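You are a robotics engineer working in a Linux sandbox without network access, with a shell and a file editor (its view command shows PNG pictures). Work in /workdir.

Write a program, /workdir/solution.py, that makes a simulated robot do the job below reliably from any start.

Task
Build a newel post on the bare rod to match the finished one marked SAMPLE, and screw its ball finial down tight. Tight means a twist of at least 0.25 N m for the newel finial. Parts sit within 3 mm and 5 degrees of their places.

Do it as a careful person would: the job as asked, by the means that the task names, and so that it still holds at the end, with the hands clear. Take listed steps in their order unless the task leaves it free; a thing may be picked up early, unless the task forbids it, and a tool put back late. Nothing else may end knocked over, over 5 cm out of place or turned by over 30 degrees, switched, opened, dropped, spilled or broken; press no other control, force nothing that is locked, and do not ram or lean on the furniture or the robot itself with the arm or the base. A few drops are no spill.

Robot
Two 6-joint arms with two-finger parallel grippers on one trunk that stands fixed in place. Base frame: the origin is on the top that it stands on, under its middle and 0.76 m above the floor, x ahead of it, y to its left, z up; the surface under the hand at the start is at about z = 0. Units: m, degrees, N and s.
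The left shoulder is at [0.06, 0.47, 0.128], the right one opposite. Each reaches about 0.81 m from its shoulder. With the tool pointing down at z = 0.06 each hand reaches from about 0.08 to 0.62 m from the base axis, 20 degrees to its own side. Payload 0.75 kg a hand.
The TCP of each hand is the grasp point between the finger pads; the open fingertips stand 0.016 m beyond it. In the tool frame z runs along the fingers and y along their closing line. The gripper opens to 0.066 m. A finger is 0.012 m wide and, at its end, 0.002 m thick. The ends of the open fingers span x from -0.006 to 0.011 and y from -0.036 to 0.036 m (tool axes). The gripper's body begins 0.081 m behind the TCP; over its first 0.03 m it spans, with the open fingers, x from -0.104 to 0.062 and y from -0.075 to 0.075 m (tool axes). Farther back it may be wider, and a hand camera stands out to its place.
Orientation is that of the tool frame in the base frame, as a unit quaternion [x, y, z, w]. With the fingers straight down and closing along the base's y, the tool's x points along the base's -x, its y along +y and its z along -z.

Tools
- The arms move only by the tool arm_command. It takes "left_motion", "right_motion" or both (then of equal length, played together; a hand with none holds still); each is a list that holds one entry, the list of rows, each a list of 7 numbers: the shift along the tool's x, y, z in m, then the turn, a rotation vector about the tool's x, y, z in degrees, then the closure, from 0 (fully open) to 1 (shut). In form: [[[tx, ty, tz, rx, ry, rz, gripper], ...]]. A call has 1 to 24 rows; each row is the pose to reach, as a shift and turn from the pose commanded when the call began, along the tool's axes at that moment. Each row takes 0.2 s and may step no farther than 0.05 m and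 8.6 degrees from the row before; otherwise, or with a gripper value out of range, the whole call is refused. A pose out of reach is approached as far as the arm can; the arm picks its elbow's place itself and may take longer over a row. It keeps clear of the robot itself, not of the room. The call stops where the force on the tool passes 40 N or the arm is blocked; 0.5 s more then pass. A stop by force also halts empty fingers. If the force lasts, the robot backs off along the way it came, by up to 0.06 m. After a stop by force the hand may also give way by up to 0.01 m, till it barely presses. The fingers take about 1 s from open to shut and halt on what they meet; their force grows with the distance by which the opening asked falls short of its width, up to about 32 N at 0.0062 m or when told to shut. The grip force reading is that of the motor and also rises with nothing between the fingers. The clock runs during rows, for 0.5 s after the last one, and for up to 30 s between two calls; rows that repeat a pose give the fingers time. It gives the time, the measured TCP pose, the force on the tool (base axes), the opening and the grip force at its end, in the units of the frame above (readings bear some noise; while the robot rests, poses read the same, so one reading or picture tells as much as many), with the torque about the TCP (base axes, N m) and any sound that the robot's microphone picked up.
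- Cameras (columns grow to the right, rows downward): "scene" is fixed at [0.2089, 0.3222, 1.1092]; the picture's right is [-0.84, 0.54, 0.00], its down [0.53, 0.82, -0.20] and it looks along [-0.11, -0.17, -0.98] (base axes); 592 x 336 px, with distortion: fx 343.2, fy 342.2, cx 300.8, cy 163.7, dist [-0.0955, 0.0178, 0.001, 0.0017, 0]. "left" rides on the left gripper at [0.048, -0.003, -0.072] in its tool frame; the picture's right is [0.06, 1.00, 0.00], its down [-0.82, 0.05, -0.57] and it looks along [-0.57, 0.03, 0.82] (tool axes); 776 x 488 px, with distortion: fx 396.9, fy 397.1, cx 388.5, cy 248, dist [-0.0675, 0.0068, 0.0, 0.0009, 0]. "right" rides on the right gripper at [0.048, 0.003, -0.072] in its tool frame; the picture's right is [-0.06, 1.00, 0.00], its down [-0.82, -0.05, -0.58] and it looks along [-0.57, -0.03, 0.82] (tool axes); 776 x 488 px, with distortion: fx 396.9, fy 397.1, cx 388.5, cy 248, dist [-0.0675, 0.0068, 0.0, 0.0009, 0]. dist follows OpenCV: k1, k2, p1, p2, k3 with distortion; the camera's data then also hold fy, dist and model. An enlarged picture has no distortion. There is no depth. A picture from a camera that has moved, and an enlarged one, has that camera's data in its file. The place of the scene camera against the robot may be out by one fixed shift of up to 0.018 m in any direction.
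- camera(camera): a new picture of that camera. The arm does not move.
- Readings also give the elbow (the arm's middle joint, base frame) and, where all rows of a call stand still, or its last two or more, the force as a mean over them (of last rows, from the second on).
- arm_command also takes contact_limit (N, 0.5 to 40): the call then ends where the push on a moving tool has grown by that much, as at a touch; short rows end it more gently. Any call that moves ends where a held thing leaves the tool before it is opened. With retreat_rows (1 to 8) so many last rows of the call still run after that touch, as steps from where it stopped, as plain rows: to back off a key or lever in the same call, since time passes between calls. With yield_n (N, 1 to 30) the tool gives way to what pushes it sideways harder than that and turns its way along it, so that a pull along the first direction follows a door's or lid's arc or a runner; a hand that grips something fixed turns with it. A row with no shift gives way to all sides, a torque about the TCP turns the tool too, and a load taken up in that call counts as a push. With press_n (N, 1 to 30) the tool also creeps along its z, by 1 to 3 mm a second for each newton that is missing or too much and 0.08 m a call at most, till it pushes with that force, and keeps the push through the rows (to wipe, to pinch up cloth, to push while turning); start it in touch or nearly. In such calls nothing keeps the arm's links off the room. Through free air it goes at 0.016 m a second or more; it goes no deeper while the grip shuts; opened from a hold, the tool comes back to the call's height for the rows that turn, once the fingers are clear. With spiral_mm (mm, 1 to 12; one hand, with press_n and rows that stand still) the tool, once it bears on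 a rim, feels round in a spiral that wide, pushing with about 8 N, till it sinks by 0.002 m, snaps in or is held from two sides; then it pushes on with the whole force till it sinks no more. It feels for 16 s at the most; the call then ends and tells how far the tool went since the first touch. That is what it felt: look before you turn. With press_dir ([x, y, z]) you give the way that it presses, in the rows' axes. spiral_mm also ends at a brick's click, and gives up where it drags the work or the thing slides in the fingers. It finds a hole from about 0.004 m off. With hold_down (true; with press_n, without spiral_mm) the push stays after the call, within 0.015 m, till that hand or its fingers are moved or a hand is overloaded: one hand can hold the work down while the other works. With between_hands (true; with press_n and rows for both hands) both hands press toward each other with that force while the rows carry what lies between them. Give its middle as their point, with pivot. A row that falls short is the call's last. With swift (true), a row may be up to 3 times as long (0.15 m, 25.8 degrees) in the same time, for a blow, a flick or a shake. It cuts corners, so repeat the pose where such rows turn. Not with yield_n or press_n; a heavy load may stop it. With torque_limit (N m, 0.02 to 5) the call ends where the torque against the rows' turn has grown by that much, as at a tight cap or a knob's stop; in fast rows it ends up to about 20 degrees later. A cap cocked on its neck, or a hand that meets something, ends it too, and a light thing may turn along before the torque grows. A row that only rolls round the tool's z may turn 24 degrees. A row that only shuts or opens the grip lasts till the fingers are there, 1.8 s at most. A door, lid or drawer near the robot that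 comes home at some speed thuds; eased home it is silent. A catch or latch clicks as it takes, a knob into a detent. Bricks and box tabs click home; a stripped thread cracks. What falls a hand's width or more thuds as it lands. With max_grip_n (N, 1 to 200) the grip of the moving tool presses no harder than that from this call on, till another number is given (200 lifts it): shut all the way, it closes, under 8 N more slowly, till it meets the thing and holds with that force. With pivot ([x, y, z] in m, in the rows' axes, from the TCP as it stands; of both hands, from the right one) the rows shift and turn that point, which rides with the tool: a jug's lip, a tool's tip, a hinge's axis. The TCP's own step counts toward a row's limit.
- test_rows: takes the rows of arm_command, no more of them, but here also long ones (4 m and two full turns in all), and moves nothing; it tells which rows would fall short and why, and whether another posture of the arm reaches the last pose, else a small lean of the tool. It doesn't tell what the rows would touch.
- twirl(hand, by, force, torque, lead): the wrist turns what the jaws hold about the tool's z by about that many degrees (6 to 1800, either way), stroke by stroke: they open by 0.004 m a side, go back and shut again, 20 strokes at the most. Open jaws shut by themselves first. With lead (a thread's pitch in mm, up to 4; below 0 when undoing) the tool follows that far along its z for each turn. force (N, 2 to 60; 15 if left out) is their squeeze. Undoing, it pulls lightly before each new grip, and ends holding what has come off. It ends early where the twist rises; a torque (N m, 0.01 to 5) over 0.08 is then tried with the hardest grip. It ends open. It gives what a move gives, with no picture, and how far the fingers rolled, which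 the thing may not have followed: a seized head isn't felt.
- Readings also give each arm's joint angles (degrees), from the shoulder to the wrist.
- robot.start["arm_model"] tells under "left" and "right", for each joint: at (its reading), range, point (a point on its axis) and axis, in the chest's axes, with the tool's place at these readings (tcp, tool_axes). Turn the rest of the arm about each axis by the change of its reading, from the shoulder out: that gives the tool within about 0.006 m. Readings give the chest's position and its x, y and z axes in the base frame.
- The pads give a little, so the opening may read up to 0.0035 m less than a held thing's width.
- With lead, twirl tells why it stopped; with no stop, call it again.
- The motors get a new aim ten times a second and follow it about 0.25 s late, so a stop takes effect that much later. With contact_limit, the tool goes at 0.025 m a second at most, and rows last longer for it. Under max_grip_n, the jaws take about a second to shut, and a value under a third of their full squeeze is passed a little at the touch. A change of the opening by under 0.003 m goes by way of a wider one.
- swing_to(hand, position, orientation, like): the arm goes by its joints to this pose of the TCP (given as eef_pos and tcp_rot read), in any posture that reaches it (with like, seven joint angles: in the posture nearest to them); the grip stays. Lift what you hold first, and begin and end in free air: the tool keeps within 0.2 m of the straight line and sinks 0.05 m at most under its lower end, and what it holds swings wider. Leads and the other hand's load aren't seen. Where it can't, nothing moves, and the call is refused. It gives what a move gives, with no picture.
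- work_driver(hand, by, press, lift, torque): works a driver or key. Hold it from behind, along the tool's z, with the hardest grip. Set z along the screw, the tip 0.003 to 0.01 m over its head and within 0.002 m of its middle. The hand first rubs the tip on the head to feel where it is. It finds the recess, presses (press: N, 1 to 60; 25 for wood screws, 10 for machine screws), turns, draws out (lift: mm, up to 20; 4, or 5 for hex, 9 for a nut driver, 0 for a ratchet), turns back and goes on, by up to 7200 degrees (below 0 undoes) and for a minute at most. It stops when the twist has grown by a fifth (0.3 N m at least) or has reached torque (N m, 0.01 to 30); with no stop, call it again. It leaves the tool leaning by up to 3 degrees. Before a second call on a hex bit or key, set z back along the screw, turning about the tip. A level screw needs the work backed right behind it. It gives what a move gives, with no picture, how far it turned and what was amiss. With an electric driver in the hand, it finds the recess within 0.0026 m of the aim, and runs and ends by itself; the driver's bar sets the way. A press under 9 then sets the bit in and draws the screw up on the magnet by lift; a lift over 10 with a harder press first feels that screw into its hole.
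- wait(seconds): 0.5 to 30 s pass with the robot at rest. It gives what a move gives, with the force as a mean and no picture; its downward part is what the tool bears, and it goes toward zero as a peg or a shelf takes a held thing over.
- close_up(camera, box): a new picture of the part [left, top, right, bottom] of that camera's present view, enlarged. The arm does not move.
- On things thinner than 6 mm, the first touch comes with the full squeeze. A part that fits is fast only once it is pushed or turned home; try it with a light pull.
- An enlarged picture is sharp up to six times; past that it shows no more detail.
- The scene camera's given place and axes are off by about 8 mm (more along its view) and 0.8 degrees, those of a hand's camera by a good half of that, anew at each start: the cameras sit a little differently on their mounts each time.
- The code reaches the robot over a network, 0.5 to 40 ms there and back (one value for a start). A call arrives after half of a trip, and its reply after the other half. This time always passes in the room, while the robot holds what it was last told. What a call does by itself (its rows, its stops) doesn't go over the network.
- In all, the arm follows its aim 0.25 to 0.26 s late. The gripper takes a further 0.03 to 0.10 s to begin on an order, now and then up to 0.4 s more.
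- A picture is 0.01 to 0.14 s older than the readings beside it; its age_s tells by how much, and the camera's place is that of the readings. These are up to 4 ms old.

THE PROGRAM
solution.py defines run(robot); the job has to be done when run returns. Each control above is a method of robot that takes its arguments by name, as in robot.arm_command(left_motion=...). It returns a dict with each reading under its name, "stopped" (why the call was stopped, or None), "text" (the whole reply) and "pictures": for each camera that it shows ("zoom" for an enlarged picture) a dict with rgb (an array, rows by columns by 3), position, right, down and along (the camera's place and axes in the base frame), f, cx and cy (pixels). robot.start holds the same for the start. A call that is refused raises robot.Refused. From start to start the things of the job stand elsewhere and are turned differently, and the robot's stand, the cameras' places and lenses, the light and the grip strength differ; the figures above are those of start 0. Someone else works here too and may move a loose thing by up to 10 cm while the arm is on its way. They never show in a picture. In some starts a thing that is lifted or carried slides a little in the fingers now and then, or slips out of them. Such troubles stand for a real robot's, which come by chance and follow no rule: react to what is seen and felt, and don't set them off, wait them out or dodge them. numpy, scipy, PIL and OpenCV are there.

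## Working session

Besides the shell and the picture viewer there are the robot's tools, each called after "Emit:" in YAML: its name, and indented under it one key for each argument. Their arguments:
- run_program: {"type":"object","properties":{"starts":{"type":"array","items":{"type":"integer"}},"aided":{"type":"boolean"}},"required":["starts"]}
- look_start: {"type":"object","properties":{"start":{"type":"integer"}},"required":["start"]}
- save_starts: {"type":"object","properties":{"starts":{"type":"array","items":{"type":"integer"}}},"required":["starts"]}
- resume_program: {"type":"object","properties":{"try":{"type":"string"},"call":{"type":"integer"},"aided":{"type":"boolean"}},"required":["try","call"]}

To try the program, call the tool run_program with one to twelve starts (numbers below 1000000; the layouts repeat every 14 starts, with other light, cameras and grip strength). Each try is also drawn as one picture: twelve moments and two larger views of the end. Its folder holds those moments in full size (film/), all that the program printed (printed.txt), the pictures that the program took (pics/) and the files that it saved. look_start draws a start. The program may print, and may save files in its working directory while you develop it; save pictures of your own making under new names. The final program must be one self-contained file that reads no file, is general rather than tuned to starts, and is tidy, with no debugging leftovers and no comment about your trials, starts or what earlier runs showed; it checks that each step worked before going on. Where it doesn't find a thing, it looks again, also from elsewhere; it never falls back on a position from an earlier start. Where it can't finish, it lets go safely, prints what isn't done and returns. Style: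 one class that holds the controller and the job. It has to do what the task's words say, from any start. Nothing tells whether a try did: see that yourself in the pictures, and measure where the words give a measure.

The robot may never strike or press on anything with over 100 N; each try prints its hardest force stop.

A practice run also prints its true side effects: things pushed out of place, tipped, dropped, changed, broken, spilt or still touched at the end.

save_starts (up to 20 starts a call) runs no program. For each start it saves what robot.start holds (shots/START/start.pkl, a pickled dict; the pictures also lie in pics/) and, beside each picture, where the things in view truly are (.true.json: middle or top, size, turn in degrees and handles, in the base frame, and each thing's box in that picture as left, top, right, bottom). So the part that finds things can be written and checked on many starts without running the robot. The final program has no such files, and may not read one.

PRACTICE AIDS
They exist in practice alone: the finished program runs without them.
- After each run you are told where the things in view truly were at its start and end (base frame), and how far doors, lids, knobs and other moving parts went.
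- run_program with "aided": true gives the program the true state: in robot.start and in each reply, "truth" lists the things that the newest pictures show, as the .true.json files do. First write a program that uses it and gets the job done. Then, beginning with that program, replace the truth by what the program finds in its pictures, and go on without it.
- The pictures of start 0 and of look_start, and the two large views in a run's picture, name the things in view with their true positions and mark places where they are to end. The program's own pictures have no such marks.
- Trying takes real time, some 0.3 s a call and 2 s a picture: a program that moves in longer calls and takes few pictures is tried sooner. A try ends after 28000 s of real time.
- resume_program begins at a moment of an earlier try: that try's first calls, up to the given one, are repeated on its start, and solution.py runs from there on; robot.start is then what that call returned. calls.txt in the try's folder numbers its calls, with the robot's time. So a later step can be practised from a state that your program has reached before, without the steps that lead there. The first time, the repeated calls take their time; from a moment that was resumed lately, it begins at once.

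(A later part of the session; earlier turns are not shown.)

```bash
cd /workdir && sed -n 292,312p src/b_vision.py && cat src/c_ctrl.py
```

```text
    board, bench = (fit_part(view, part, on_floor(view, part, guess, floor), search, 0.003) for floor in (BOARD_TOP, 0))
    return bench if bench.support > board.support + 0.1 else board


def fit_lying(view, part, spot, search, azimuths=range(0, 360, 10)):
    """Fit a part that lies on the board or on the bench, with its foot toward one of the azimuths.

    Its `position` is the spot under its waist, and its `support` that of its foot or its body, whichever is less.
    """
    sight = spot + waist_height(part, lying_axes(part, 0)) * UP - view.position
    shifts = level_grid([0, 0], search, 3 * np.linalg.norm(sight) / view.focal[0], 0).reshape(-1, 3)
    guesses = []
    for floor, azimuth in itertools.product((BOARD_TOP, 0), azimuths):
        axes = lying_axes(part, azimuth)
        foot = resting_foot(part, spot + (floor - spot[2]) * sight / sight[2], axes)
        edges = placed(part_edges(part, (view.position - foot) @ axes), foot, axes)
        shift, score = best_shift(view, edges, shifts, 2.5)
        guesses.append((score, foot + shift, axes))

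    def refined(foot, axes):
        fit = fit_pose(view, lambda camera: part_edges(part, camera, 0.002), foot, axes, 0.003, (3, 3, 5),
# ---------------------------------------------------------------- the controller and the job

@contextlib.contextmanager
def noting_setback():
    """Report a step that failed, and go on after it."""
    try:
        yield
    except RuntimeError as trouble:
        print(f"Setback: {trouble}.")


class NewelBuilder:
    """Drives the robot and builds the post. A step that fails raises RuntimeError."""

    def __init__(self, robot):
        self.robot = robot
        self.readings = robot.start
        self.arms = [self.describe_arm(hand) for hand in ("left", "right")]
        self.rod = None             # where the plate with the rod was seen last
        self.sample = None          # where the sample stands
        self.order = list(PARTS)    # the sample's parts from the bottom up, once it has been read
        self.loose = {}             # where the parts that are still to be fitted stand
        self.last_seen = {}         # about where each part was last, on the bench or in a hand
        self.stack = []             # the parts on the rod, from the bottom up

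    def describe_arm(self, hand):
        """An arm's build, its last command, what is learnt of its errors, and what it has seen and holds."""
        model, picture = self.robot.start["arm_model"][hand], self.robot.start["pictures"][hand]
        tcp, tool = np.array(self.readings[hand + "_eef_pos"]), np.array(model["tool_axes"]).T
        shoulder = np.add(self.readings["chest position"], model["point"][1])
        camera = make_view(picture)
        return SimpleNamespace(
            hand=hand, shoulder=shoulder, side=np.sign(shoulder[1]), sense=np.sign(model["axis"][0][2]),
            command=(tcp, tool), closure=0.0, trend=np.zeros(6), offsets=np.zeros(6),
            lag=np.stack([JOINT_SAG, JOINT_PLAY], 1),
            lag_doubt=np.array([np.diag([0.2, 0.03 + 0.15 * play]) ** 2 for play in JOINT_PLAY]),
            mount=tool.T @ (camera.position - tcp), mount_axes=tool.T @ camera.axes,
            mount_twist=np.zeros(3), gains=None, post=None, backdrop=None, held=None)

    def other(self, arm):
        return self.arms[arm is self.arms[0]]

    def nearest_arm(self, point):
        return min(self.arms, key=lambda arm: np.linalg.norm(arm.shoulder - point))

    # ------------------------------------------------------------ commanding the soft arms

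    def call(self, control, **arguments):
        """Use one of the robot's controls, and keep the readings that it gives."""
        try:
            reply = getattr(self.robot, control)(**arguments)
        except self.robot.Refused as refusal:
            raise RuntimeError(f"{control} was refused: {refusal}") from refusal
        if "left_eef_pos" in reply:
            self.readings = reply
        return reply

    def reading(self, arm, name):
        return np.array(self.readings[f"{arm.hand}_{name}"], float)

    def joints(self, arm):
        """The joint readings, made finer with the TCP reading."""
        coarse = np.delete(self.reading(arm, "joint angles"), 2)
        fine = inverse_kinematics(arm, self.reading(arm, "eef_pos"), forward_kinematics(arm, coarse)[1])
        return fine if fine is not None and np.abs(fine - coarse).max() < 2 else coarse

    def pose(self, arm):
        """Where the TCP truly is, as far as the calibration knows."""
        return forward_kinematics(arm, self.joints(arm) + arm.offsets)

    def aim(self, arm, q, point, axes):
        """The joint readings of a pose, and the command that gets there from q against friction."""
        goal = inverse_kinematics(arm, point, axes)
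        if goal is None:
            raise RuntimeError(f"the {arm.hand} arm can't reach {np.round(point, 3)}")
        goal = goal - arm.offsets
        arm.trend = np.where(np.abs(goal - q) > 0.03, np.sign(goal - q), arm.trend)
        return goal, goal + arm.lag[:, 0] + arm.trend * arm.lag[:, 1]

    def learn_lag(self, arm, before):
        """Update each joint's sag and play from the move just made, as a Kalman filter does."""
        q, commanded = self.joints(arm), inverse_kinematics(arm, *arm.command)
        if commanded is None or np.abs(commanded - q).max() > 12:
            return
        for joint, (lag, doubt) in enumerate(zip(arm.lag, arm.lag_doubt)):
            share = np.array([1.0, arm.trend[joint]])
            surprise = commanded[joint] - q[joint] - share @ lag
            sliding = (q[joint] - before[joint]) * arm.trend[joint] > 0.08
            if sliding or surprise * arm.trend[joint] > 0:
                gain = doubt @ share / (share @ doubt @ share + JOINT_SCATTER[joint] ** 2)
                lag += gain * surprise
                doubt -= np.outer(gain, share @ doubt)

    def doubt_sag(self, arm, distance):
        """The sag changes with the posture, and with the load as if the hand had gone some way."""
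        arm.lag_doubt[:, 0, 0] += (distance * SAG_PER_METRE) ** 2 + 0.02**2

    def send(self, arm, poses, **options):
        """Command a run of poses as rows. Gives the reason if the robot stopped short."""
        rows, last = [], arm.command
        for pose in poses:
            rows += straight_line(last, pose, 0.048, 25 if options.get("swift") else 8.3)
            last = pose
        for first in range(0, len(rows), 24):
            batch, (origin, frame) = rows[first:first + 24], arm.command
            motion = [np.r_[frame.T @ (point - origin), to_rotvec(frame.T @ axes), arm.closure].tolist()
                      for point, axes in batch]
            reply = self.call("arm_command", **{arm.hand + "_motion": [motion]}, **options)
            arm.command = batch[-1]
            if reply["stopped"] or "out of reach" in reply["text"]:
                lag = 0 if reply["stopped"] else arm.lag[:, 0] + arm.trend * arm.lag[:, 1]
                arm.command = forward_kinematics(arm, self.joints(arm) + lag)
                arm.lag_doubt[:, 0, 0] += 0.3**2
                return reply["stopped"] or "a pose was out of reach"
        return None

    def follow(self, arm, path, free=True, **options):
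        """Take the true TCP through these poses. Says whether a limit on the torque ended the move.

        In free air the arm's sag is learnt on the way.
        """
        q = start = self.joints(arm)
        commands = []
        for pose in path:
            q, command = self.aim(arm, q, *pose)
            commands.append(forward_kinematics(arm, command))
        self.doubt_sag(arm, min(np.linalg.norm(path[-1][0] - self.pose(arm)[0]), 0.2))
        stopped = self.send(arm, commands, **options)
        if arm.held:
            name = arm.held.name
            self.last_seen[name] = self.pose(arm)[0]
            if self.reading(arm, "gripper_width") < arm.held.width - 0.008:
                arm.held = None
                raise RuntimeError(f"the {name} slipped out of the fingers")
        if stopped and not ("torque_limit" in options and "torque" in stopped):
            raise RuntimeError(f"the {arm.hand} arm was stopped: {stopped}")
        if free:
            self.learn_lag(arm, start)
        return bool(stopped)

    def move(self, arm, point, axes, step=0.025, **options):
        self.follow(arm, straight_line(self.pose(arm), (point, axes), step, 6.0), **options)

    def settle(self, arm, point, axes, tolerance=0.0007):
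        """Move to a pose close by and correct until the readings agree with it sideways."""
        for _ in range(4):
            self.move(arm, point, axes, 0.005)
            if np.linalg.norm((self.pose(arm)[0] - point) * [1, 1, 0.3]) < tolerance:
                break

    def set_jaws(self, arm, opening, force=200):
        """Open or shut the jaws where the hand is, and give the opening that they come to."""
        arm.closure = float(np.clip(1 - opening / FULL_OPENING, 0, 1))
        self.send(arm, [arm.command] * 4, max_grip_n=force)
        return float(self.reading(arm, "gripper_width"))

    def grip(self, arm, name, radius, force=200):
        """Shut the jaws on a round thing, and give the opening, which has to suit its size."""
        width = self.set_jaws(arm, 0, force)
        if abs(width + 0.001 - 2 * radius) > 0.0045:
            raise RuntimeError(f"the jaws closed to {1000 * width:.0f} mm on the {name}")
        return width

    # ------------------------------------------------------------ keeping clear

    def obstacles(self, but=None):
        """Everything known to stand on the bench, as upright cylinders."""
        posts = [cylinder_round(name, place) for name, place in self.loose.items() if name != but]
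        if self.sample is not None:
            neck = top_of(PARTS) - PARTS[FINIAL].height
            posts += [(*self.sample[:2], POST_RADIUS, neck, 0.0), cylinder_round(FINIAL, self.sample + neck * UP)]
        if self.rod is not None and but != "post":
            posts += [(*self.rod[:2], ROD_RADIUS, ROD_TOP, 0.0), (*self.rod[:2], POST_RADIUS, top_of(self.stack), 0.0)]
        return np.array(posts + ROBOT_POSTS)

    def posture(self, arm, pose, margin=3.0):
        """The joint angles of a pose, or None if a joint would come within the margin of its stop."""
        q = inverse_kinematics(arm, *pose, margin)
        return q if q is not None and in_range(q - arm.offsets, margin) else None

    def room(self, arm, pose, opening=None, but=None, margin=3.0):
        """How far the arm, and what it holds, stays from everything else at this pose."""
        q = self.posture(arm, pose, margin)
        if q is None:
            return -1.0
        opening = (1 - arm.closure) * FULL_OPENING if opening is None else opening
        front = finger_points(arm.held.width if arm.held else opening)
        if arm.held:
            front = np.vstack([front, surface_points(PARTS[arm.held.name]) @ arm.held.axes.T + arm.held.position])
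        body, front = (points @ pose[1].T + pose[0] for points in (HAND_BODY, front))
        posts, links = self.obstacles(but), link_points(arm, q)
        other = self.other(arm)
        tcp, tool = self.pose(other)
        neighbour = np.vstack([link_points(other, self.joints(other) + other.offsets), HAND_BODY[::3] @ tool.T + tcp])
        return min(gap_to_posts(body, posts), gap_to_posts(front, posts), body[:, 2].min() - BOARD_TOP,
                   gap_to_posts(links, posts) - LINK_RADIUS, np.linalg.norm(links[-1] - arm.shoulder) - LEAST_REACH,
                   cdist(np.vstack([body, front, links]), neighbour).min() - LINK_RADIUS)

    def travel(self, arm, point, axes):
        """Go by the joints to a pose in free air, in as wide an arc as it takes to keep clear."""
        start, goal = self.joints(arm) + arm.offsets, inverse_kinematics(arm, point, axes)
        if goal is None:
            raise RuntimeError(f"the {arm.hand} arm can't reach {np.round(point, 3)}")
        t = np.linspace(0, 1, int(np.linalg.norm(goal - start) / 7) + 4)[1:, None]
        room_at = functools.partial(self.room, arm, margin=1.0)
        wanted = min(0.03, room_at((point, axes)), max(room_at(self.pose(arm)), 0.01)) - 0.003
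        bulges = sorted(itertools.product((0, -15, 15), (0, -10, -25, 15), (0, -15, -35, 20)), key=np.linalg.norm)
        best = None, 0.003
        for bulge in bulges:
            arc = start + t * (goal - start) + 4 * t * (1 - t) * [*bulge, 0, 0, 0]
            path = [forward_kinematics(arm, q) for q in arc]
            room = min(map(room_at, path))
            best = max(best, (path, room), key=lambda plan: plan[1])
            if room > wanted:
                break
        if best[0] is None:
            raise RuntimeError(f"the {arm.hand} arm has no clear way to {np.round(point, 3)}")
        self.follow(arm, best[0])

    def rise(self, arm, height):
        """Lift the hand straight up to this height, or as far as it reaches."""
        point, axes = self.pose(arm)
        path = straight_line((point, axes), (np.array([*point[:2], max(height, point[2])]), axes), 0.02, 6.0)
        path = list(itertools.takewhile(lambda pose: self.posture(arm, pose) is not None, path))
        if path:
            self.follow(arm, path)

    def park(self, arm):
        self.travel(arm, np.array([arm.shoulder[0] + 0.3, arm.shoulder[1], CLEAR_HEIGHT]), leaning_tool(180, 0))

    def make_way(self, arm, place):
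        """Park the other arm if its hand is near a place where this one is to go."""
        if level_distance(self.pose(self.other(arm))[0], place) < 0.19:
            self.park(self.other(arm))

    # ------------------------------------------------------------ looking

    def camera_pose(self, arm, q, offsets, twist):
        """Where a hand's camera is, if the joints are out by these offsets and its mount by this twist."""
        tcp, tool = forward_kinematics(arm, q + offsets)
        tips = np.array([PAD_X, 0, 0.016])
        mount = tips + from_rotvec(twist) @ (arm.mount - tips)
        return tcp + tool @ mount, tool @ from_rotvec(twist) @ arm.mount_axes

    def calibrated(self, arm, picture):
        """A picture from the hand's camera as a view at its true pose, with the fingers masked.

        The camera's first view, which is of the bench from above, sets its white balance.
        """
        q = self.joints(arm)
        view = make_view(picture, *self.camera_pose(arm, q, arm.offsets, arm.mount_twist))
        arm.gains = colour_gains(view) if arm.gains is None else arm.gains
        view.colours = true_colours(view, arm.gains)
        view.q, (tcp, tool) = q, self.pose(arm)
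        opening = float(self.reading(arm, "gripper_width"))
        for side in (-1, 1):
            outline = FINGER_OUTLINE * [1, side, 1] + [0, side * opening / 2, 0]
            a, b, c, d = project(view, outline @ tool.T + tcp)
            far = 2 * view.focal[0]
            corners = np.array([b + far * unit(a - b), b, c, c + far * unit(d - c)])
            cv2.fillPoly(view.blind, [corners.round().astype(np.int32)], 1)
        view.blind = cv2.dilate(view.blind, np.ones((9, 9), np.uint8))
        return view

    def look(self, arm):
        return self.calibrated(arm, self.call("camera", camera=arm.hand)["pictures"][arm.hand])

    def box_around(self, arm, point):
        """The part of the hand camera's picture that shows a hand's width around the point."""
        lens = make_view(self.robot.start["pictures"][arm.hand],
                         *self.camera_pose(arm, self.joints(arm), arm.offsets, arm.mount_twist))
        size = np.array(lens.blind.shape[::-1])
        reach = 0.065 * lens.focal[0] / np.linalg.norm(point - lens.position)
        middle = np.clip(project(lens, point), reach, size - reach)
        return [int(edge) for edge in (*(middle - reach), *(middle + reach))]

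    def look_closely(self, arm, box):
        view = self.calibrated(arm, self.call("close_up", camera=arm.hand, box=box)["pictures"]["zoom"])
        view.box = box
        return view

    def viewing_pose(self, arm, target, distance, lean, azimuth):
        """The pose whose camera has the target in the middle of its picture."""
        tool = leaning_tool(azimuth, lean)
        return target - tool @ (arm.mount + distance * arm.mount_axes[:, 2]), tool

    def go_to_first(self, arm, poses, room=0.025):
        """Travel to the first of these poses that has room."""
        pose = next((pose for pose in poses if self.room(arm, pose) > room), None)
        if pose is None:
            raise RuntimeError(f"the {arm.hand} hand has no room to look from")
        self.travel(arm, *pose)

    def look_down(self, arm, target, distance, lean, twist):
        """Look at a place from above, the fingers turned by about `twist` from the arm toward the back."""
        self.make_way(arm, target)
        azimuth = bearing(target - arm.shoulder) - arm.side * twist
        self.go_to_first(arm, (self.viewing_pose(arm, target, distance + farther, lean + more, azimuth + change)
                               for more in (0, 10, 20) for farther in (0, 0.04, 0.08) for change in fan(15, 90)))
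        return self.look(arm)

    def look_across(self, arm, foot, azimuth):
        """Look at a post from the side, from about this bearing."""
        self.go_to_first(arm, (self.viewing_pose(arm, foot + 0.14 * UP, 0.32, -34, azimuth + change)
                               for change in fan(10, 120)))
        return self.look(arm)

    # ------------------------------------------------------------ calibrating

    def calibrate(self):
        """Find the arms' joint offsets and their cameras' mounts from three views of the plate each.

        One arm looks before and after the other, so that it shows if the plate is moved meanwhile.
        """
        inner = self.nearest_arm(self.sample)
        outer = self.other(inner)
        for shift in (0, 10, -10):
            sightings = [self.view_plate(arm, distance, lean, twist + shift) for arm, (distance, lean, twist)
                         in zip((outer, outer, inner, inner, inner, outer), 2 * CALIBRATION_VIEWS)]
            for arm in self.arms:
                self.calibrate_mount(arm, [view for viewer, view, _ in sightings if viewer is arm])
            if self.calibrate_joints(sightings):
                return
        raise RuntimeError("the views of the plate don't agree")

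    def view_plate(self, arm, distance, lean, twist):
        """Gives the arm, its view of the plate from above, and the plate's fit in that view."""
        for change in (0, 20, -20, 40):
            view = self.look_down(arm, self.rod, distance, lean, twist + change)
            fit = find_post(view, self.rod, 0.16, self.stack, 4)
            if fit:
                self.rod = fit.position * [1, 1, 0]
                return arm, view, fit
            self.find_rod(arm, 35 + change)
        raise RuntimeError("the plate isn't to be seen from above")

    def calibrate_mount(self, arm, views):
        """Find where the camera sits on the hand from the open fingers, which are dark in every view."""
        darkest = np.minimum(np.max([view.rgb for view in views], axis=0), 110)
        view = make_view(self.robot.start["pictures"][arm.hand], arm.mount, arm.mount_axes, darkest)
        edges = finger_edges(float(self.reading(arm, "gripper_width")))
        shifts = box_points((-0.015, 0.015), (-0.015, 0.015), (-0.015, 0.015), (37, 37, 16)) @ view.axes.T
        shift, _ = best_shift(view, edges, shifts, 3.0)
        fit = fit_pose(view, lambda camera: edges, shift, np.eye(3), 0.003, 0.5, (6, 4, 3, 2), PINCH)
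        if fit.support > 0.6:
            arm.mount, arm.mount_axes = fit.axes.T @ (arm.mount - fit.position), fit.axes.T @ arm.mount_axes

    def calibrate_joints(self, sightings):
        """Fit the joints' offsets to views of a plate that stood still. Says whether the views agree."""
        first = bearing(sightings[0][2].axes[:, 0])

        def misfit(x):
            plate, flat, unknowns = np.array([x[0], x[1], 0]) / 1000, turn("z", x[2]), x[3:].reshape(2, 9)
            errors = [(unknowns / CALIBRATION_DOUBT).ravel()]
            for arm, view, fit in sightings:
                offsets, twist = np.split(unknowns[int(arm is self.arms[1])], [6])
                seen = fit.axes @ turn("z", 90 * np.round((first - bearing(fit.axes[:, 0])) / 90))
                position, axes = self.camera_pose(arm, view.q, offsets, twist)
                errors += [(plate + flat @ seen.T @ (view.position - fit.position) - position) / 0.0015,
                           to_rotvec(flat @ seen.T @ view.axes @ axes.T) / 0.3]
            return np.concatenate(errors)

        best = least_squares(misfit, np.r_[1000 * self.rod[:2], first, np.zeros(18)])
        agreed = np.abs(best.fun).max() < 3.5
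        if agreed:
            self.rod = np.array([*best.x[:2], 0]) / 1000
            for arm, unknowns in zip(self.arms, best.x[3:].reshape(2, 9)):
                arm.offsets, arm.mount_twist = np.split(unknowns, [6])
        return agreed
```

```bash
cd /workdir && sed -n 1,340p src/d_job.py
```

```text
    # ------------------------------------------------------------ finding things

    def find_posts(self):
        """Look over the bench until the sample, known by its label, and the bare rod are found."""
        for arm in self.arms:
            self.rise(arm, CLEAR_HEIGHT)
        self.rod = self.sample = None
        for (x, y), arm in itertools.product(SEARCH_SPOTS, self.arms):
            spot = np.array([x, arm.side * y, 0])
            view = self.look_down(arm, spot, 0.48, 35, 35)
            label = find_label(view, spot, 0.25)
            for plate in find_plates(view, spot, 0.25):
                if label is not None and np.linalg.norm(plate.position - label) < 0.09:
                    self.sample = plate.position * [1, 1, 0]
                elif self.sample is None or np.linalg.norm(plate.position - self.sample) > 0.12:
                    self.rod = plate.position * [1, 1, 0]
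            if self.rod is not None and self.sample is not None:
                return
        raise RuntimeError("the sample and the bare rod weren't both found")

    def find_rod(self, arm, twist):
        """Look from high above for the rod's plate, in case it has been moved."""
        plates = find_plates(self.look_down(arm, self.rod, 0.48, 35, twist), self.rod, 0.15)
        places = [plate.position * [1, 1, 0] for plate in plates if level_distance(plate.position, self.sample) > 0.12]
        if places:
            self.rod = places[0]

    def read_sample(self):
        """Look at the sample from the side for the order of its parts."""
        arm = self.nearest_arm(self.sample)
        for azimuth in (20, 40, 0, 60):
            view = self.look_across(arm, self.sample, -arm.side * azimuth)
            for plate in find_plates(view, self.sample, 0.12)[:1]:
                order, support = fit_sample(view, plate)
                if support > 0.55:
                    self.order, self.sample = order, plate.position * [1, 1, 0]
                    return
        raise RuntimeError("the order of the sample's parts couldn't be made out")

    def sight_post(self, arm, view, proof):
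        """Find the post in a view, where it was or near there. Says whether it is where it was."""
        fit = arm.post and fit_post(view, arm.post.position, turn("z", bearing(arm.post.axes[:, 0])), self.stack, 0.5)
        if not (fit and proof(fit)):
            fit = find_post(view, self.rod, 0.13, self.stack, 0.5, proof)
        if fit is None or np.linalg.norm(fit.position - self.sample) < 0.1:
            return False
        before, arm.post, self.rod = self.rod, fit, fit.position * [1, 1, 0]
        return np.linalg.norm(self.rod - before) < 0.025

    def sight_tip(self, arm, azimuth, lean):
        """Measure the rod's tip from close to where the hand will be when it threads a part."""
        for change in (0, 25, -25):
            tools = [leaning_tool(azimuth + change + more, lean) for more in fan(10, 60)]
            self.go_to_first(arm, ((self.rod + height * UP - 0.03 * heading(tool_angles(tool)[0]), tool)
                                   for height in (0.28, 0.31) for tool in tools), 0.015)
            if self.sight_post(arm, self.look(arm), is_post):
                return
        raise RuntimeError("the rod's tip isn't to be seen from above")

    def watch_post(self, arm, azimuth):
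        """Put the arm where it sees the post from the side, about along this bearing."""
        for change in (0, 20, -20, 40):
            if self.sight_post(arm, self.look_across(arm, self.rod, azimuth + change), is_plate):
                return
            self.find_rod(arm, 35 + change)
        raise RuntimeError("the post isn't to be seen from the side")

    def look_over(self, spot, twist):
        """A view from above of the bench round this spot, with the two posts masked."""
        view = self.look_down(self.nearest_arm(spot), spot * [1, 1, 0], 0.38, 40, twist)
        mask_post(view, self.rod, self.stack)
        mask_post(view, self.sample, self.order)
        return view

    def find_kit(self):
        """Look over the bench until most of the parts are seen together."""
        side = -np.sign(self.sample[1])
        for sign, (x, y) in itertools.product((side, -side), SEARCH_SPOTS):
            with noting_setback():
                spot = np.array([x, sign * y, 0])
                found = find_parts(self.look_over(spot, 35), dict.fromkeys(self.order, spot), 0.2, [])
                places = [place for strength, place in found.values() if strength > PLAIN]
                if len(places) >= 4:
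                    self.last_seen = dict.fromkeys(self.order, np.median(places, axis=0))
                    return
        raise RuntimeError("the parts aren't to be seen on the bench")

    def check_loose(self, view):
        """Forget the parts that aren't where they were, of those that the view takes in."""
        for name, place in list(self.loose.items()):
            part = PARTS[name]
            rim = circle_edges(place + part.grip * UP, part.radius, 12)[:, :3]
            if is_visible(view, project(view, rim)).all() and locate_part(view, part, place)[0] < FAINT:
                del self.loose[name]

    def survey(self, name):
        """Look for the named part round where it was last, and for the others too. Says whether it was found."""
        wanted = [other for other in self.order if other not in self.stack]
        evidence = dict.fromkeys(self.loose, PLAIN)

        def unsure():
            return [other for other in wanted if other not in self.loose or evidence[other] < PLAIN]

        for count, offset in enumerate(SURVEY_OFFSETS):
            focus = [name] if name in unsure() else unsure() or wanted
            spot = np.mean([self.last_seen[other] for other in focus], axis=0) + offset
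            with noting_setback():
                view = self.look_over(spot, 35 + 45 * (count % 2))
                self.check_loose(view)
                centres = {other: self.last_seen[other] for other in unsure()}
                taken = [place for other, place in self.loose.items() if other not in centres]
                for other, (strength, place) in find_parts(view, centres, 0.18 + 0.01 * count, taken).items():
                    if other not in self.loose or strength > evidence[other]:
                        evidence[other], self.loose[other] = strength, place
            if not unsure() or (name in self.loose and count >= 2):
                self.last_seen.update(self.loose)
                return True
        print(f"The {name} isn't to be seen on the bench.")
        return False

    # ------------------------------------------------------------ making room round the rod

    def draw_plate_out(self):
        """Pull the plate forward by its bare rod, so that the parts pass the foot of the robot's mast."""
        pull, opening = np.array([min(0.11 - self.rod[0], 0.045), 0, 0]), 0.03

        def poses(azimuth):
            tool, back = leaning_tool(azimuth, 55), -0.05 * heading(azimuth)
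            return [(self.rod + 0.1 * UP - tool @ PINCH + shift, tool) for shift in (back, 0, pull, pull + back)]

        arm, azimuth = max(itertools.product(self.arms, range(0, 360, 5)),
                           key=lambda way: min(self.room(way[0], pose, opening, "post") for pose in poses(way[1])))
        self.sight_tip(arm, azimuth, 40)
        before, on_rod, pulled, clear = poses(azimuth)
        arm.closure = 1 - opening / FULL_OPENING
        self.travel(arm, *before)
        try:
            self.move(arm, *on_rod, 0.005)
            self.grip(arm, "rod", ROD_RADIUS)
            self.move(arm, *pulled, 0.003, free=False)
            self.rod = self.rod + pull
        finally:
            self.set_jaws(arm, opening)
            self.move(arm, *clear, 0.008)
            arm.closure = 0.0
            self.rise(arm, 0.27)
        self.sight_tip(arm, azimuth, 40)

    # ------------------------------------------------------------ planning the grip

    def grip_pose(self, name, foot, tool):
        """The TCP's pose that holds a standing part, with the fingertips just off the ground."""
        tips = np.array([[-0.005, 0, 0.016], [0.010, 0, 0.016]]) - PINCH
        height = max(PARTS[name].grip, 0.001 - (tips @ tool[2]).min())
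        return foot + height * UP - tool @ PINCH, tool

    def pose_over_rod(self, name, height, azimuth, lean):
        """About the TCP's pose that holds a part at this height on the rod."""
        return self.grip_pose(name, self.rod + (height + 0.008) * UP, leaning_tool(azimuth, lean))

    def opening_for(self, name):
        return min(2 * PARTS[name].radius + 0.016, FULL_OPENING)

    def plan_azimuths(self, arm, name):
        """For each lean of the grip that has room over the rod, the way the fingers then point."""
        def room_at(height, azimuth, lean):
            return self.room(arm, self.pose_over_rod(name, height, azimuth, lean), self.opening_for(name), "post")

        favourite = bearing(self.rod - arm.shoulder) - arm.side * 55
        heights = np.linspace(top_of(self.stack), ROD_TOP + HOVER, 5)
        merits = {azimuth: min(0.015, *(room_at(height, azimuth, THREADING_LEAN) for height in heights))
                  - 0.0001 * abs(azimuth - favourite) for azimuth in favourite + np.array(fan(5, 150))}
        ranked = [azimuth for azimuth in sorted(merits, key=merits.get, reverse=True)
                  if merits[azimuth] > max(merits.values()) - 0.008]
        choices = {lean: [azimuth for azimuth in ranked if room_at(heights[-1], azimuth, lean) > 0.008]
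                   for lean in (THREADING_LEAN, 40, 35, 30, 25, 15, 5)}
        return {lean: azimuths[0] for lean, azimuths in choices.items() if azimuths}

    def plan_grip(self, arm, name, failed):
        """The tool's axes for picking a part up, and the fingers' azimuth at the rod.

        A grip is the better the more room it has, the more it is like the one at the rod and unlike failed ones.
        """
        plans = []
        for lean, azimuth in self.plan_azimuths(arm, name).items():
            over_rod = inverse_kinematics(arm, *self.pose_over_rod(name, ROD_TOP + HOVER, azimuth, lean))
            for way in range(0, 360, 5):
                point, tool = self.grip_pose(name, self.loose[name], leaning_tool(way, lean))
                room = self.room(arm, (point, tool), self.opening_for(name), name)
                if room > 0.002 and all(self.room(arm, (point + z * UP, tool), but=name) > 0.015 for z in (0.1, 0.2)):
                    effort = np.abs(inverse_kinematics(arm, point, tool) - over_rod)[3:].max()
                    repeats = sum(np.linalg.norm(to_rotvec(tool.T @ other)) < 15 for other in failed)
                    merit = min(room, 0.014) - 0.00002 * effort + 0.00012 * lean - 0.004 * repeats
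                    plans.append((merit, tool, azimuth))
        if not plans:
            del self.loose[name]
            raise RuntimeError(f"there is no room to take hold of the {name}")
        return max(plans, key=lambda plan: plan[0])[1:]

    # ------------------------------------------------------------ picking a part up

    def approach(self, arm, name, tool):
        """Come down on a part with open jaws, looking again on the way.

        Only the closest views tell by the part's size whether it stands on the board or on the bench.
        """
        part = PARTS[name]
        arm.closure = 1 - self.opening_for(name) / FULL_OPENING
        self.travel(arm, *self.grip_pose(name, self.loose[name] + 0.16 * UP, tool))
        for height, step, search in APPROACH:
            place = self.loose[name]
            point, _ = self.grip_pose(name, place + height * UP, tool)
            self.move(arm, point, tool, step, **({"contact_limit": 20} if height < 0.1 else {}))
            if self.pose(arm)[0][2] > point[2] + 0.005 + 0.1 * height:
                raise RuntimeError(f"the hand met something on its way down to the {name}")
            view = self.look(arm)
            fit = fit_standing(view, part, place, search)
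            if fit.support < 0.45 or colour_match(view, part, fit.position) < 0.25:
                del self.loose[name]
                raise RuntimeError(f"the {name} isn't where it was")
            close = place[2] + height < BOARD_TOP + 0.01
            self.loose[name] = fit.position if close else on_floor(view, part, fit.position, place[2])
            grip = self.grip_pose(name, self.loose[name], tool)
            if self.room(arm, grip, but=name, margin=1.0) < -0.002:
                raise RuntimeError(f"the {name} stands too close to something for this grip")
            if height == 0 and np.linalg.norm(grip[0] - point) < 0.007:
                break
        self.settle(arm, *grip, 0.0015)

    def pick(self, arm, name, tool):
        """Take hold of a part and lift it."""
        part = PARTS[name]
        self.approach(arm, name, tool)
        width = self.grip(arm, name, part.radius)
        foot = fit_part(self.look(arm), part, self.loose.pop(name), 0.004, 0.004).position
        arm.held = SimpleNamespace(name=name, width=width, home=(foot, tool_angles(tool)[0]), threaded=False)
        self.hold_at(arm, foot, np.eye(3))
        self.doubt_sag(arm, 0.1)
        self.rise(arm, foot[2] + 0.18)

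    def held_pose(self, arm):
        tcp, tool = self.pose(arm)
        return tcp + tool @ arm.held.position, tool @ arm.held.axes

    def hold_at(self, arm, foot, axes):
        """Take note that the held part has this pose now."""
        tcp, tool = self.pose(arm)
        arm.held.position, arm.held.axes = tool.T @ (foot - tcp), tool.T @ axes

    def carrying_pose(self, arm, foot, azimuth):
        """The TCP's pose that puts the held part upright with its foot at this point."""
        axis = arm.held.axes[:, 2]
        across = unit(np.array([0.0, 1.0, 0.0]) - axis * axis[1])
        tool = turn("z", azimuth) @ np.stack([np.cross(axis, across), -across, axis])
        return foot - tool @ arm.held.position, tool

    # ------------------------------------------------------------ putting it on the rod

    def watch_tip(self, watcher, view, search):
        """Measure the rod's tip in an enlarged view from the side."""
        tip = fit_tip(view, watcher.post.tip, self.stack, search)
        if tip.support < 0.3:
            raise RuntimeError("the top of the post isn't where it was")
        watcher.post.tip = tip.position

    def see_held(self, arm):
        """Check with the hand's own camera whether the held part has slid in the fingers.

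        The jaws keep its waist in the middle, so a crown that has moved toward one of them tells of a tilt.
        """
        part, (foot, axes) = PARTS[arm.held.name], self.held_pose(arm)
        crown = foot + part.crown * axes[:, 2]
        fit = fit_crown(self.look(arm), part, crown)
        if fit.support < 0.4:
            raise RuntimeError(f"the {arm.held.name} has turned in the fingers")
        if np.linalg.norm((fit.position - crown) * [1, 1, 0.25]) > 0.001:
            jaws, lever = self.pose(arm)[1][:, 1], part.crown - part.grip
            tilt = np.degrees((fit.position - crown) @ jaws * lever / (lever**2 + 0.008**2))
            axes = from_rotvec(tilt * np.cross(UP, jaws)) @ axes
            self.hold_at(arm, fit.position - part.crown * axes[:, 2], axes)

    def watch_held(self, arm, tip_shows=True):
        """Have the other hand's camera measure the held part against the rod's tip. Says whether it could."""
        self.see_held(arm)
        watcher, part = self.other(arm), PARTS[arm.held.name]
        foot, axes = self.held_pose(arm)
        view = self.look_closely(watcher, watcher.backdrop.box)
        if tip_shows:
            self.watch_tip(watcher, view, 0.003)
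        ignore_backdrop(view, watcher.backdrop)
        expected = watcher.post.tip + foot - arm.post.tip
        fit = fit_from_side(view, part, expected, axes, 0.0045, 12)
        if fit.support < 0.35:
            return False
        toward, *seen = side_axes(view, expected)
        tool = self.pose(arm)[1]
        tilted = from_rotvec(to_rotvec(fit.axes @ axes.T) @ toward * (tool[:, 1] @ toward) * tool[:, 1]) @ axes
        swing = (axes - tilted) @ (part.crown * UP)
        self.hold_at(arm, foot + swing, tilted)
        forward = np.stack([heading(tool_angles(tool)[0]), UP], 1)
        error = forward @ np.linalg.solve(seen @ forward, seen @ (fit.position - expected - swing))
        arm.post.tip = arm.post.tip - error
        return True

    def sight_for_threading(self, arm, azimuth, lean):
        """Have both hands find the rod's tip: the other one from the side, where it stays, and this one from above."""
        watcher, planned = self.other(arm), self.rod
        self.watch_post(watcher, azimuth + arm.side * 90)
        watcher.backdrop = self.look_closely(watcher, self.box_around(watcher, watcher.post.tip + 0.02 * UP))
        self.watch_tip(watcher, watcher.backdrop, 0.012)
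        self.sight_tip(arm, azimuth, lean)
        if max(level_distance(watcher.post.position, place) for place in (planned, arm.post.position)) > 0.025:
            raise RuntimeError("the plate isn't where it was")

    def bring_over_rod(self, arm, azimuth):
        """Carry the held part to just over the rod, under the eyes of the other hand."""
        watcher, before = self.other(arm), self.other(arm).post
        self.travel(arm, *self.carrying_pose(arm, arm.post.tip + HOVER * UP, azimuth))
        if (not self.sight_post(watcher, self.look(watcher), is_plate)
                or np.linalg.norm(watcher.post.position - before.position) > 0.012):
            raise RuntimeError("the plate isn't where it was")
        watcher.post = before
        self.move(arm, *self.carrying_pose(arm, arm.post.tip + 0.025 * UP, azimuth), 0.005)
        self.watch_held(arm)

    def thread(self, arm, azimuth):
        """Feel the held part onto the rod's tip."""
        def over_tip(height):
            return self.carrying_pose(arm, arm.post.tip + nudge * heading(azimuth + 90) + height * UP, azimuth)

        is_finial = arm.held.name == FINIAL
        entry, pushes = (0.0015, (0.008, 0.012)) if is_finial else (0.008, (0.013, 0.02))
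        for nudge in (0, 0.002, -0.002, 0.004, -0.004):
            self.move(arm, *over_tip(0.012), 0.005)
            self.watch_held(arm)
            self.settle(arm, *over_tip(0.005))
            for push in pushes:
                self.move(arm, *over_tip(-push), 0.002, free=False)
                seen = self.watch_held(arm, tip_shows=False)
                foot, axes = self.held_pose(arm)
```

```bash
cd /workdir && sed -n 340,680p src/d_job.py; cat src/z_tail.py
```

```text
                foot, axes = self.held_pose(arm)
                depth = arm.post.tip[2] - foot[2]
                in_line = level_distance(arm.post.tip, foot) < 0.006 and axes[2, 2] > np.cos(np.radians(7))
                if in_line and depth > entry and (seen or not is_finial):
                    arm.held.threaded, arm.post.tip = True, foot + depth * UP
                    return
                if not in_line or depth < entry - 0.006:
                    break
            self.move(arm, self.pose(arm)[0] + (depth + 0.016) * UP, self.pose(arm)[1], 0.005)
        raise RuntimeError(f"the {arm.held.name} didn't go onto the rod")

    def on_rod(self, arm, height):
        """The point on the rod at this height over the bench."""
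        return arm.post.tip + (height - ROD_TOP) * UP

    def slide_down(self, arm, height, azimuth):
        """Take the threaded part down to this height, making up for what the hand trails by."""
        start, trail = self.held_pose(arm)[0][2] - self.on_rod(arm, 0)[2], 0.0
        for level in np.linspace(start, height, int(abs(start - height) / 0.035) + 2)[1:]:
            self.move(arm, *self.carrying_pose(arm, self.on_rod(arm, level - trail), azimuth), 0.005, free=False)
            trail += self.held_pose(arm)[0][2] - self.on_rod(arm, level)[2]
            if trail > 0.018:
                raise RuntimeError(f"the {arm.held.name} stuck on the rod")

    def pivot_held(self, arm, lean):
        """With the part on the rod and the grip eased, lean the fingers further about their pads.

        The pads drag the part along until it binds on the rod, so they go a little past the mark and come back.
        """
        tcp, tool = self.pose(arm)
        foot, _ = self.held_pose(arm)
        azimuth, start = tool_angles(tool)
        pads = foot + UP * np.clip((tcp + tool @ PINCH - foot)[2], 0, PARTS[arm.held.name].height)
        pinch = tool.T @ (pads - tcp)
        self.set_jaws(arm, 0, 5)
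        angles = np.linspace(start, lean + 3, int(abs(lean + 3 - start) / 1.5) + 2)[1:]
        tools = [leaning_tool(azimuth, angle) for angle in angles]
        self.follow(arm, [(pads - axes @ pinch, axes) for axes in tools], free=False)
        self.set_jaws(arm, 0)
        self.move(arm, pads - leaning_tool(azimuth, lean) @ pinch, leaning_tool(azimuth, lean), free=False)
        self.hold_at(arm, foot, np.eye(3))

    def lower(self, arm, azimuth):
        """Take the threaded part down to its seat, with the fingers leaning so that the rod passes the hand."""
        seat = top_of(self.stack)
        point, tool = self.carrying_pose(arm, self.on_rod(arm, seat), azimuth)
        if gap_to_posts(HAND_BODY @ tool.T + point, [(*arm.post.tip[:2], ROD_RADIUS, arm.post.tip[2], 0.0)]) < 0.005:
            self.slide_down(arm, ROD_TOP - PARTS[arm.held.name].height - 0.008, azimuth)
            self.pivot_held(arm, THREADING_LEAN + 1)
        self.slide_down(arm, seat, azimuth)

    def free_hand(self, arm):
        """Let go of what the hand holds, on the rod or else where it came from, and back away."""
        held = arm.held
        if held and not held.threaded:
            point, tool = self.carrying_pose(arm, *held.home)
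            self.rise(arm, point[2] + 0.16)
            self.travel(arm, point + 0.16 * UP, tool)
            self.move(arm, point + 0.02 * UP, tool, 0.015)
            self.move(arm, point, tool, 0.003, free=False)
            self.loose[held.name] = held.home[0]
        self.set_jaws(arm, self.opening_for(held.name) if held else FULL_OPENING)
        arm.held = None
        self.doubt_sag(arm, 0.1)
        point, tool = self.pose(arm)
        if held and held.threaded:
            self.move(arm, point - 0.06 * tool[:, 2], tool, 0.008)
        arm.closure = 0.0
        self.rise(arm, 0.27)

    def height_on_rod(self, watcher, name):
        """How far the part sits above its seat, as seen from the side; None if it isn't there."""
        part, below = PARTS[name], (top_of(self.stack) - ROD_TOP) * UP
        view = self.look_closely(watcher, self.box_around(watcher, watcher.post.tip + below + 0.01 * UP))
        if name == FINIAL:
            self.watch_tip(watcher, view, 0.012)
            seat = watcher.post.tip + below
        else:
            seat = watcher.post.position + top_of(self.stack) * watcher.post.axes[:, 2]
        fit = fit_from_side(view, part, seat + 0.005 * UP, np.eye(3), 0.01, 0)
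        if fit.support < 0.42 or colour_match(view, part, fit.position) < 0.5:
            return None
        return fit.position[2] - seat[2]

    def gap_under(self, watcher, name, azimuth, widest):
        """The gap between the part and its seat; None if no view from the side shows it that far down the rod."""
        for change in (0, 25, -25):
            self.watch_post(watcher, azimuth + change)
            height = self.height_on_rod(watcher, name)
            if height is not None and height < widest:
                return height
        return None

    def is_fitted(self, watcher, name, azimuth):
        """Whether the part rests on its seat, or the finial on the rod's tip."""
        return self.gap_under(watcher, name, azimuth, FINIAL_GAP if name == FINIAL else 0.004) is not None

    def take_to_rod(self, name, failed):
        """Make one attempt to put the part on the rod. Says whether it is there."""
        for arm in self.arms:
            if arm.held:
                self.free_hand(arm)
        if not self.stack and np.linalg.norm(self.rod) < MAST_CLEARANCE:
            with noting_setback():
                self.draw_plate_out()
        if not self.survey(name):
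            watcher = self.nearest_arm(self.sample)
            return self.is_fitted(watcher, name, watcher.side * 50)
        arm = self.nearest_arm(self.loose[name])
        self.make_way(arm, self.rod)
        tool, azimuth = self.plan_grip(arm, name, failed)
        self.sight_for_threading(arm, azimuth, tool_angles(tool)[1])
        carried = False
        with noting_setback():
            self.pick(arm, name, tool)
            self.bring_over_rod(arm, azimuth)
            carried = True
            self.thread(arm, azimuth)
            if name != FINIAL:
                self.lower(arm, azimuth)
        self.free_hand(arm)
        if name in self.loose:
            failed.append(tool)
            return False
        return carried and self.is_fitted(self.other(arm), name, azimuth + arm.side * 90)

    def put_on(self, name):
        """Put the next part on the rod, starting over whenever something goes amiss."""
        failed = []
        for _ in range(ATTEMPTS):
            with noting_setback():
                if self.take_to_rod(name, failed):
                    return
        raise RuntimeError(f"the {name} couldn't be put on the rod")

    # ------------------------------------------------------------ screwing the finial down

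    def turning_pose(self, azimuth, lean, back=0.0):
        """The TCP's pose with the finial's ball between the pads, or so far back from there."""
        tool = leaning_tool(azimuth, lean)
        return self.loose[FINIAL] + PARTS[FINIAL].grip * UP - (BALL_DEPTH + back) * tool[:, 2], tool

    def longest_stroke(self, arm, lean):
        """The first and the last azimuth of the longest turn about the ball that has room."""
        strokes, first, before = [(0, 0)], None, None
        for azimuth in range(360, -360, -10):
            point, tool = self.turning_pose(azimuth, lean)
            q = inverse_kinematics(arm, point, tool)
            if min(self.room(arm, (point + rise * UP, tool), but=FINIAL) for rise in (-0.012, 0.01)) < 0.012:
                first = None
                continue
            if first is None or np.abs(q - before).max() > 40:
                first = azimuth
            before = q
            if first - azimuth <= 300:
                strokes.append((first, azimuth))
        return max(strokes, key=lambda stroke: stroke[0] - stroke[1])

    def plan_strokes(self, failed):
        """The arm, the lean and the stroke for turning the finial, with a way for the hand to come and go."""
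        plans = []
        for arm, lean in itertools.product(self.arms, fan(10, 40)):
            self.loose[FINIAL] = arm.post.position + FINIAL_START * UP
            first, last = self.longest_stroke(arm, lean)
            ways = ((azimuth, lean + more) for more in fan(10, 30) for azimuth in range(last, first + 1, 10))
            way_in = next((way for way in ways if self.room(arm, self.turning_pose(*way, 0.06)) > 0.012), None)
            if first - last >= 40 and way_in:
                plans.append(SimpleNamespace(arm=arm, lean=lean, first=first, last=last, way_in=way_in))
        if not plans:
            raise RuntimeError("there is no room to turn the finial")
        return max(plans, key=lambda plan: plan.first - plan.last - 3 * abs(plan.lean)
                   - 80 * failed.count((plan.arm.hand, plan.lean)))

    def see_ball(self, arm, search):
        """Measure with the hand's own camera where the finial is."""
        fit = fit_part(self.look(arm), PARTS[FINIAL], self.loose[FINIAL], search, 0.004)
        if fit.support < 0.4:
            raise RuntimeError("the finial isn't to be seen between the fingers")
        self.loose[FINIAL] = fit.position

    def reach_ball(self, plan):
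        """Put the open fingers round the ball, looking again on the way."""
        azimuth, lean = plan.way_in
        self.travel(plan.arm, *self.turning_pose(azimuth, lean, 0.06))
        for search, back in ((0.02, 0.03), (0.006, 0.012), (0.004, 0.0)):
            self.see_ball(plan.arm, search)
            self.move(plan.arm, *self.turning_pose(azimuth, lean if back > 0.02 else plan.lean, back), 0.008)

    def leave_ball(self, plan):
        """Let go of the ball, and go back the way the hand came."""
        self.set_jaws(plan.arm, FULL_OPENING)
        self.sweep(plan, plan.way_in[0], 24)
        self.move(plan.arm, *self.turning_pose(*plan.way_in, 0.06), 0.008)

    def sweep(self, plan, end, step, press=None, **options):
        """Turn the hand about the ball to this azimuth. A hand that grips follows the thread and presses down."""
        start = plan.last + (tool_angles(self.pose(plan.arm)[1])[0] - plan.last + 30) % 360 - 30
        path = []
        for azimuth in np.linspace(start, end, int(abs(end - start) / step) + 2)[1:]:
            point, tool = self.turning_pose(azimuth, plan.lean)
            sink = 0 if press is None else press + THREAD_PITCH * (start - azimuth) / 360
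            path.append((point - sink * UP, tool))
        return self.follow(plan.arm, path, free=press is None, swift=step > 8, **options)

    def centre_on_ball(self, plan, azimuth):
        """Go back with open jaws for a new grip. Gives the twist that the joints' friction alone shows."""
        self.sweep(plan, min(azimuth + 6, plan.first), 24)
        self.see_ball(plan.arm, 0.003)
        self.sweep(plan, azimuth, 2)
        idle = self.twist(plan)
        self.settle(plan.arm, *self.turning_pose(azimuth, plan.lean), 0.0015)
        return idle

    def twist(self, plan):
        """The torque against screwing down, as the wrist's last joint bears it."""
        axis = self.pose(plan.arm)[1][:, 2]
        return self.reading(plan.arm, "moment") @ axis / axis[2]

    def run_down(self, plan, gap, force):
        """Turn the finial with a light grip, stroke by stroke, until it meets its seat.

        A limit on the torque counts from the start of a call. So near the seat a stroke is slow and takes
        one call, with a grip that doesn't slip before that limit is reached.
        """
        seat, left, turned = self.loose[FINIAL][2] - gap, gap, 0
        while turned < 3600:
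            self.centre_on_ball(plan, plan.first)
            left = min(left, self.loose[FINIAL][2] - seat)
            if gap - left < THREAD_PITCH * turned / 720 - 0.002:
                raise RuntimeError("the finial doesn't go down the thread")
            near = left < 0.003
            end = max(plan.last, plan.first - 130) if near else plan.last
            self.grip(plan.arm, "ball", PARTS[FINIAL].radius, force + 8 * near)
            resisted = self.sweep(plan, end, 6 if near else 24, 0.002, torque_limit=0.15)
            if resisted and not near:
                self.sweep(plan, plan.first, 6, 0.002)
            self.set_jaws(plan.arm, 0.06)
            if resisted and near:
                return
            turned += plan.first - end
        raise RuntimeError("the finial didn't meet its seat")

    def wring(self, plan):
        """With a firm grip, turn on in small steps until the twist is well over the one asked for.

        The hand presses down the while, which keeps the plate from turning on the bench.
        """
        idle, twists = self.centre_on_ball(plan, plan.first - 6), [0.0]
        self.grip(plan.arm, "ball", PARTS[FINIAL].radius)
        for azimuth in range(plan.first - 10, max(plan.last, plan.first - 90), -4):
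            self.sweep(plan, azimuth, 2, min(0.004 + 0.001 * len(twists), 0.012))
            twists.append(self.twist(plan) - idle)
            if min(twists[-2:]) > 1.5 * TIGHT_TORQUE:
                return twists[-1]
        raise RuntimeError(f"the finial's twist rose to only {max(twists):.2f} N m")

    def tighten(self, failed):
        """Screw the finial down from wherever it is on the thread, and give the twist that it took."""
        self.loose[FINIAL] = self.rod + FINIAL_START * UP
        for arm in sorted(self.arms, key=lambda arm: np.linalg.norm(self.pose(arm)[0] - self.loose[FINIAL])):
            self.watch_post(arm, arm.side * 50)
        plan, force = self.plan_strokes(failed), 8 + 4 * len(failed)
        failed.append((plan.arm.hand, plan.lean))
        watcher = self.other(plan.arm)
        gap = self.gap_under(watcher, FINIAL, watcher.side * 50, FINIAL_GAP)
        if gap is None:
            raise RuntimeError("the finial isn't to be seen on the rod")
        self.loose[FINIAL] = plan.arm.post.position + (top_of(self.stack) + gap) * UP
        self.reach_ball(plan)
        try:
            self.run_down(plan, gap, force)
            twist = self.wring(plan)
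        finally:
            self.leave_ball(plan)
        self.park(plan.arm)
        if self.gap_under(watcher, FINIAL, watcher.side * 50, 0.0015) is None:
            raise RuntimeError("the finial is tight on the thread but not down on its seat")
        return twist

    def fit_finial(self):
        """Put the finial on and screw it down, starting over whenever something goes amiss."""
        self.put_on(FINIAL)
        failed = []
        for _ in range(ATTEMPTS):
            with noting_setback():
                return self.tighten(failed)
            with noting_setback():
                watcher, nearer = sorted(self.arms, key=lambda arm: -np.linalg.norm(self.pose(arm)[0] - self.rod))
                self.rise(nearer, CLEAR_HEIGHT)
                if not self.is_fitted(watcher, FINIAL, watcher.side * 50):
                    del self.loose[FINIAL]
                    self.put_on(FINIAL)
        raise RuntimeError("the finial couldn't be screwed down tight")

    # ------------------------------------------------------------ the job

    def prepare(self):
        """Get to know the bench and the arms' errors, starting over whenever something goes amiss."""
        for _ in range(ATTEMPTS):
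            with noting_setback():
                self.find_posts()
                self.calibrate()
                self.read_sample()
                self.find_kit()
                return
        raise RuntimeError("the things for the job weren't all found")

    def build(self):
        """Do the job, and give the twist that the finial took."""
        self.prepare()
        for name in self.order[:-1]:
            self.put_on(name)
            self.stack.append(name)
        return self.fit_finial()

    def run(self):
        """Build the post, tell how it went, and take the hands clear."""
        try:
            twist = self.build()
            print(f"The post is built, and its finial is screwed down with {twist:.2f} N m.")
        except RuntimeError as trouble:
            missing = ", ".join(name for name in self.order if name not in self.stack)
            print(f"Giving up: {trouble}. Not done: {missing}.")
        for arm in self.arms:
            try:
                if arm.held:
                    self.free_hand(arm)
                self.park(arm)
            except RuntimeError as trouble:
                print(f"The {arm.hand} arm stays where it is: {trouble}.")


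def run(robot):
    NewelBuilder(robot).run()
```

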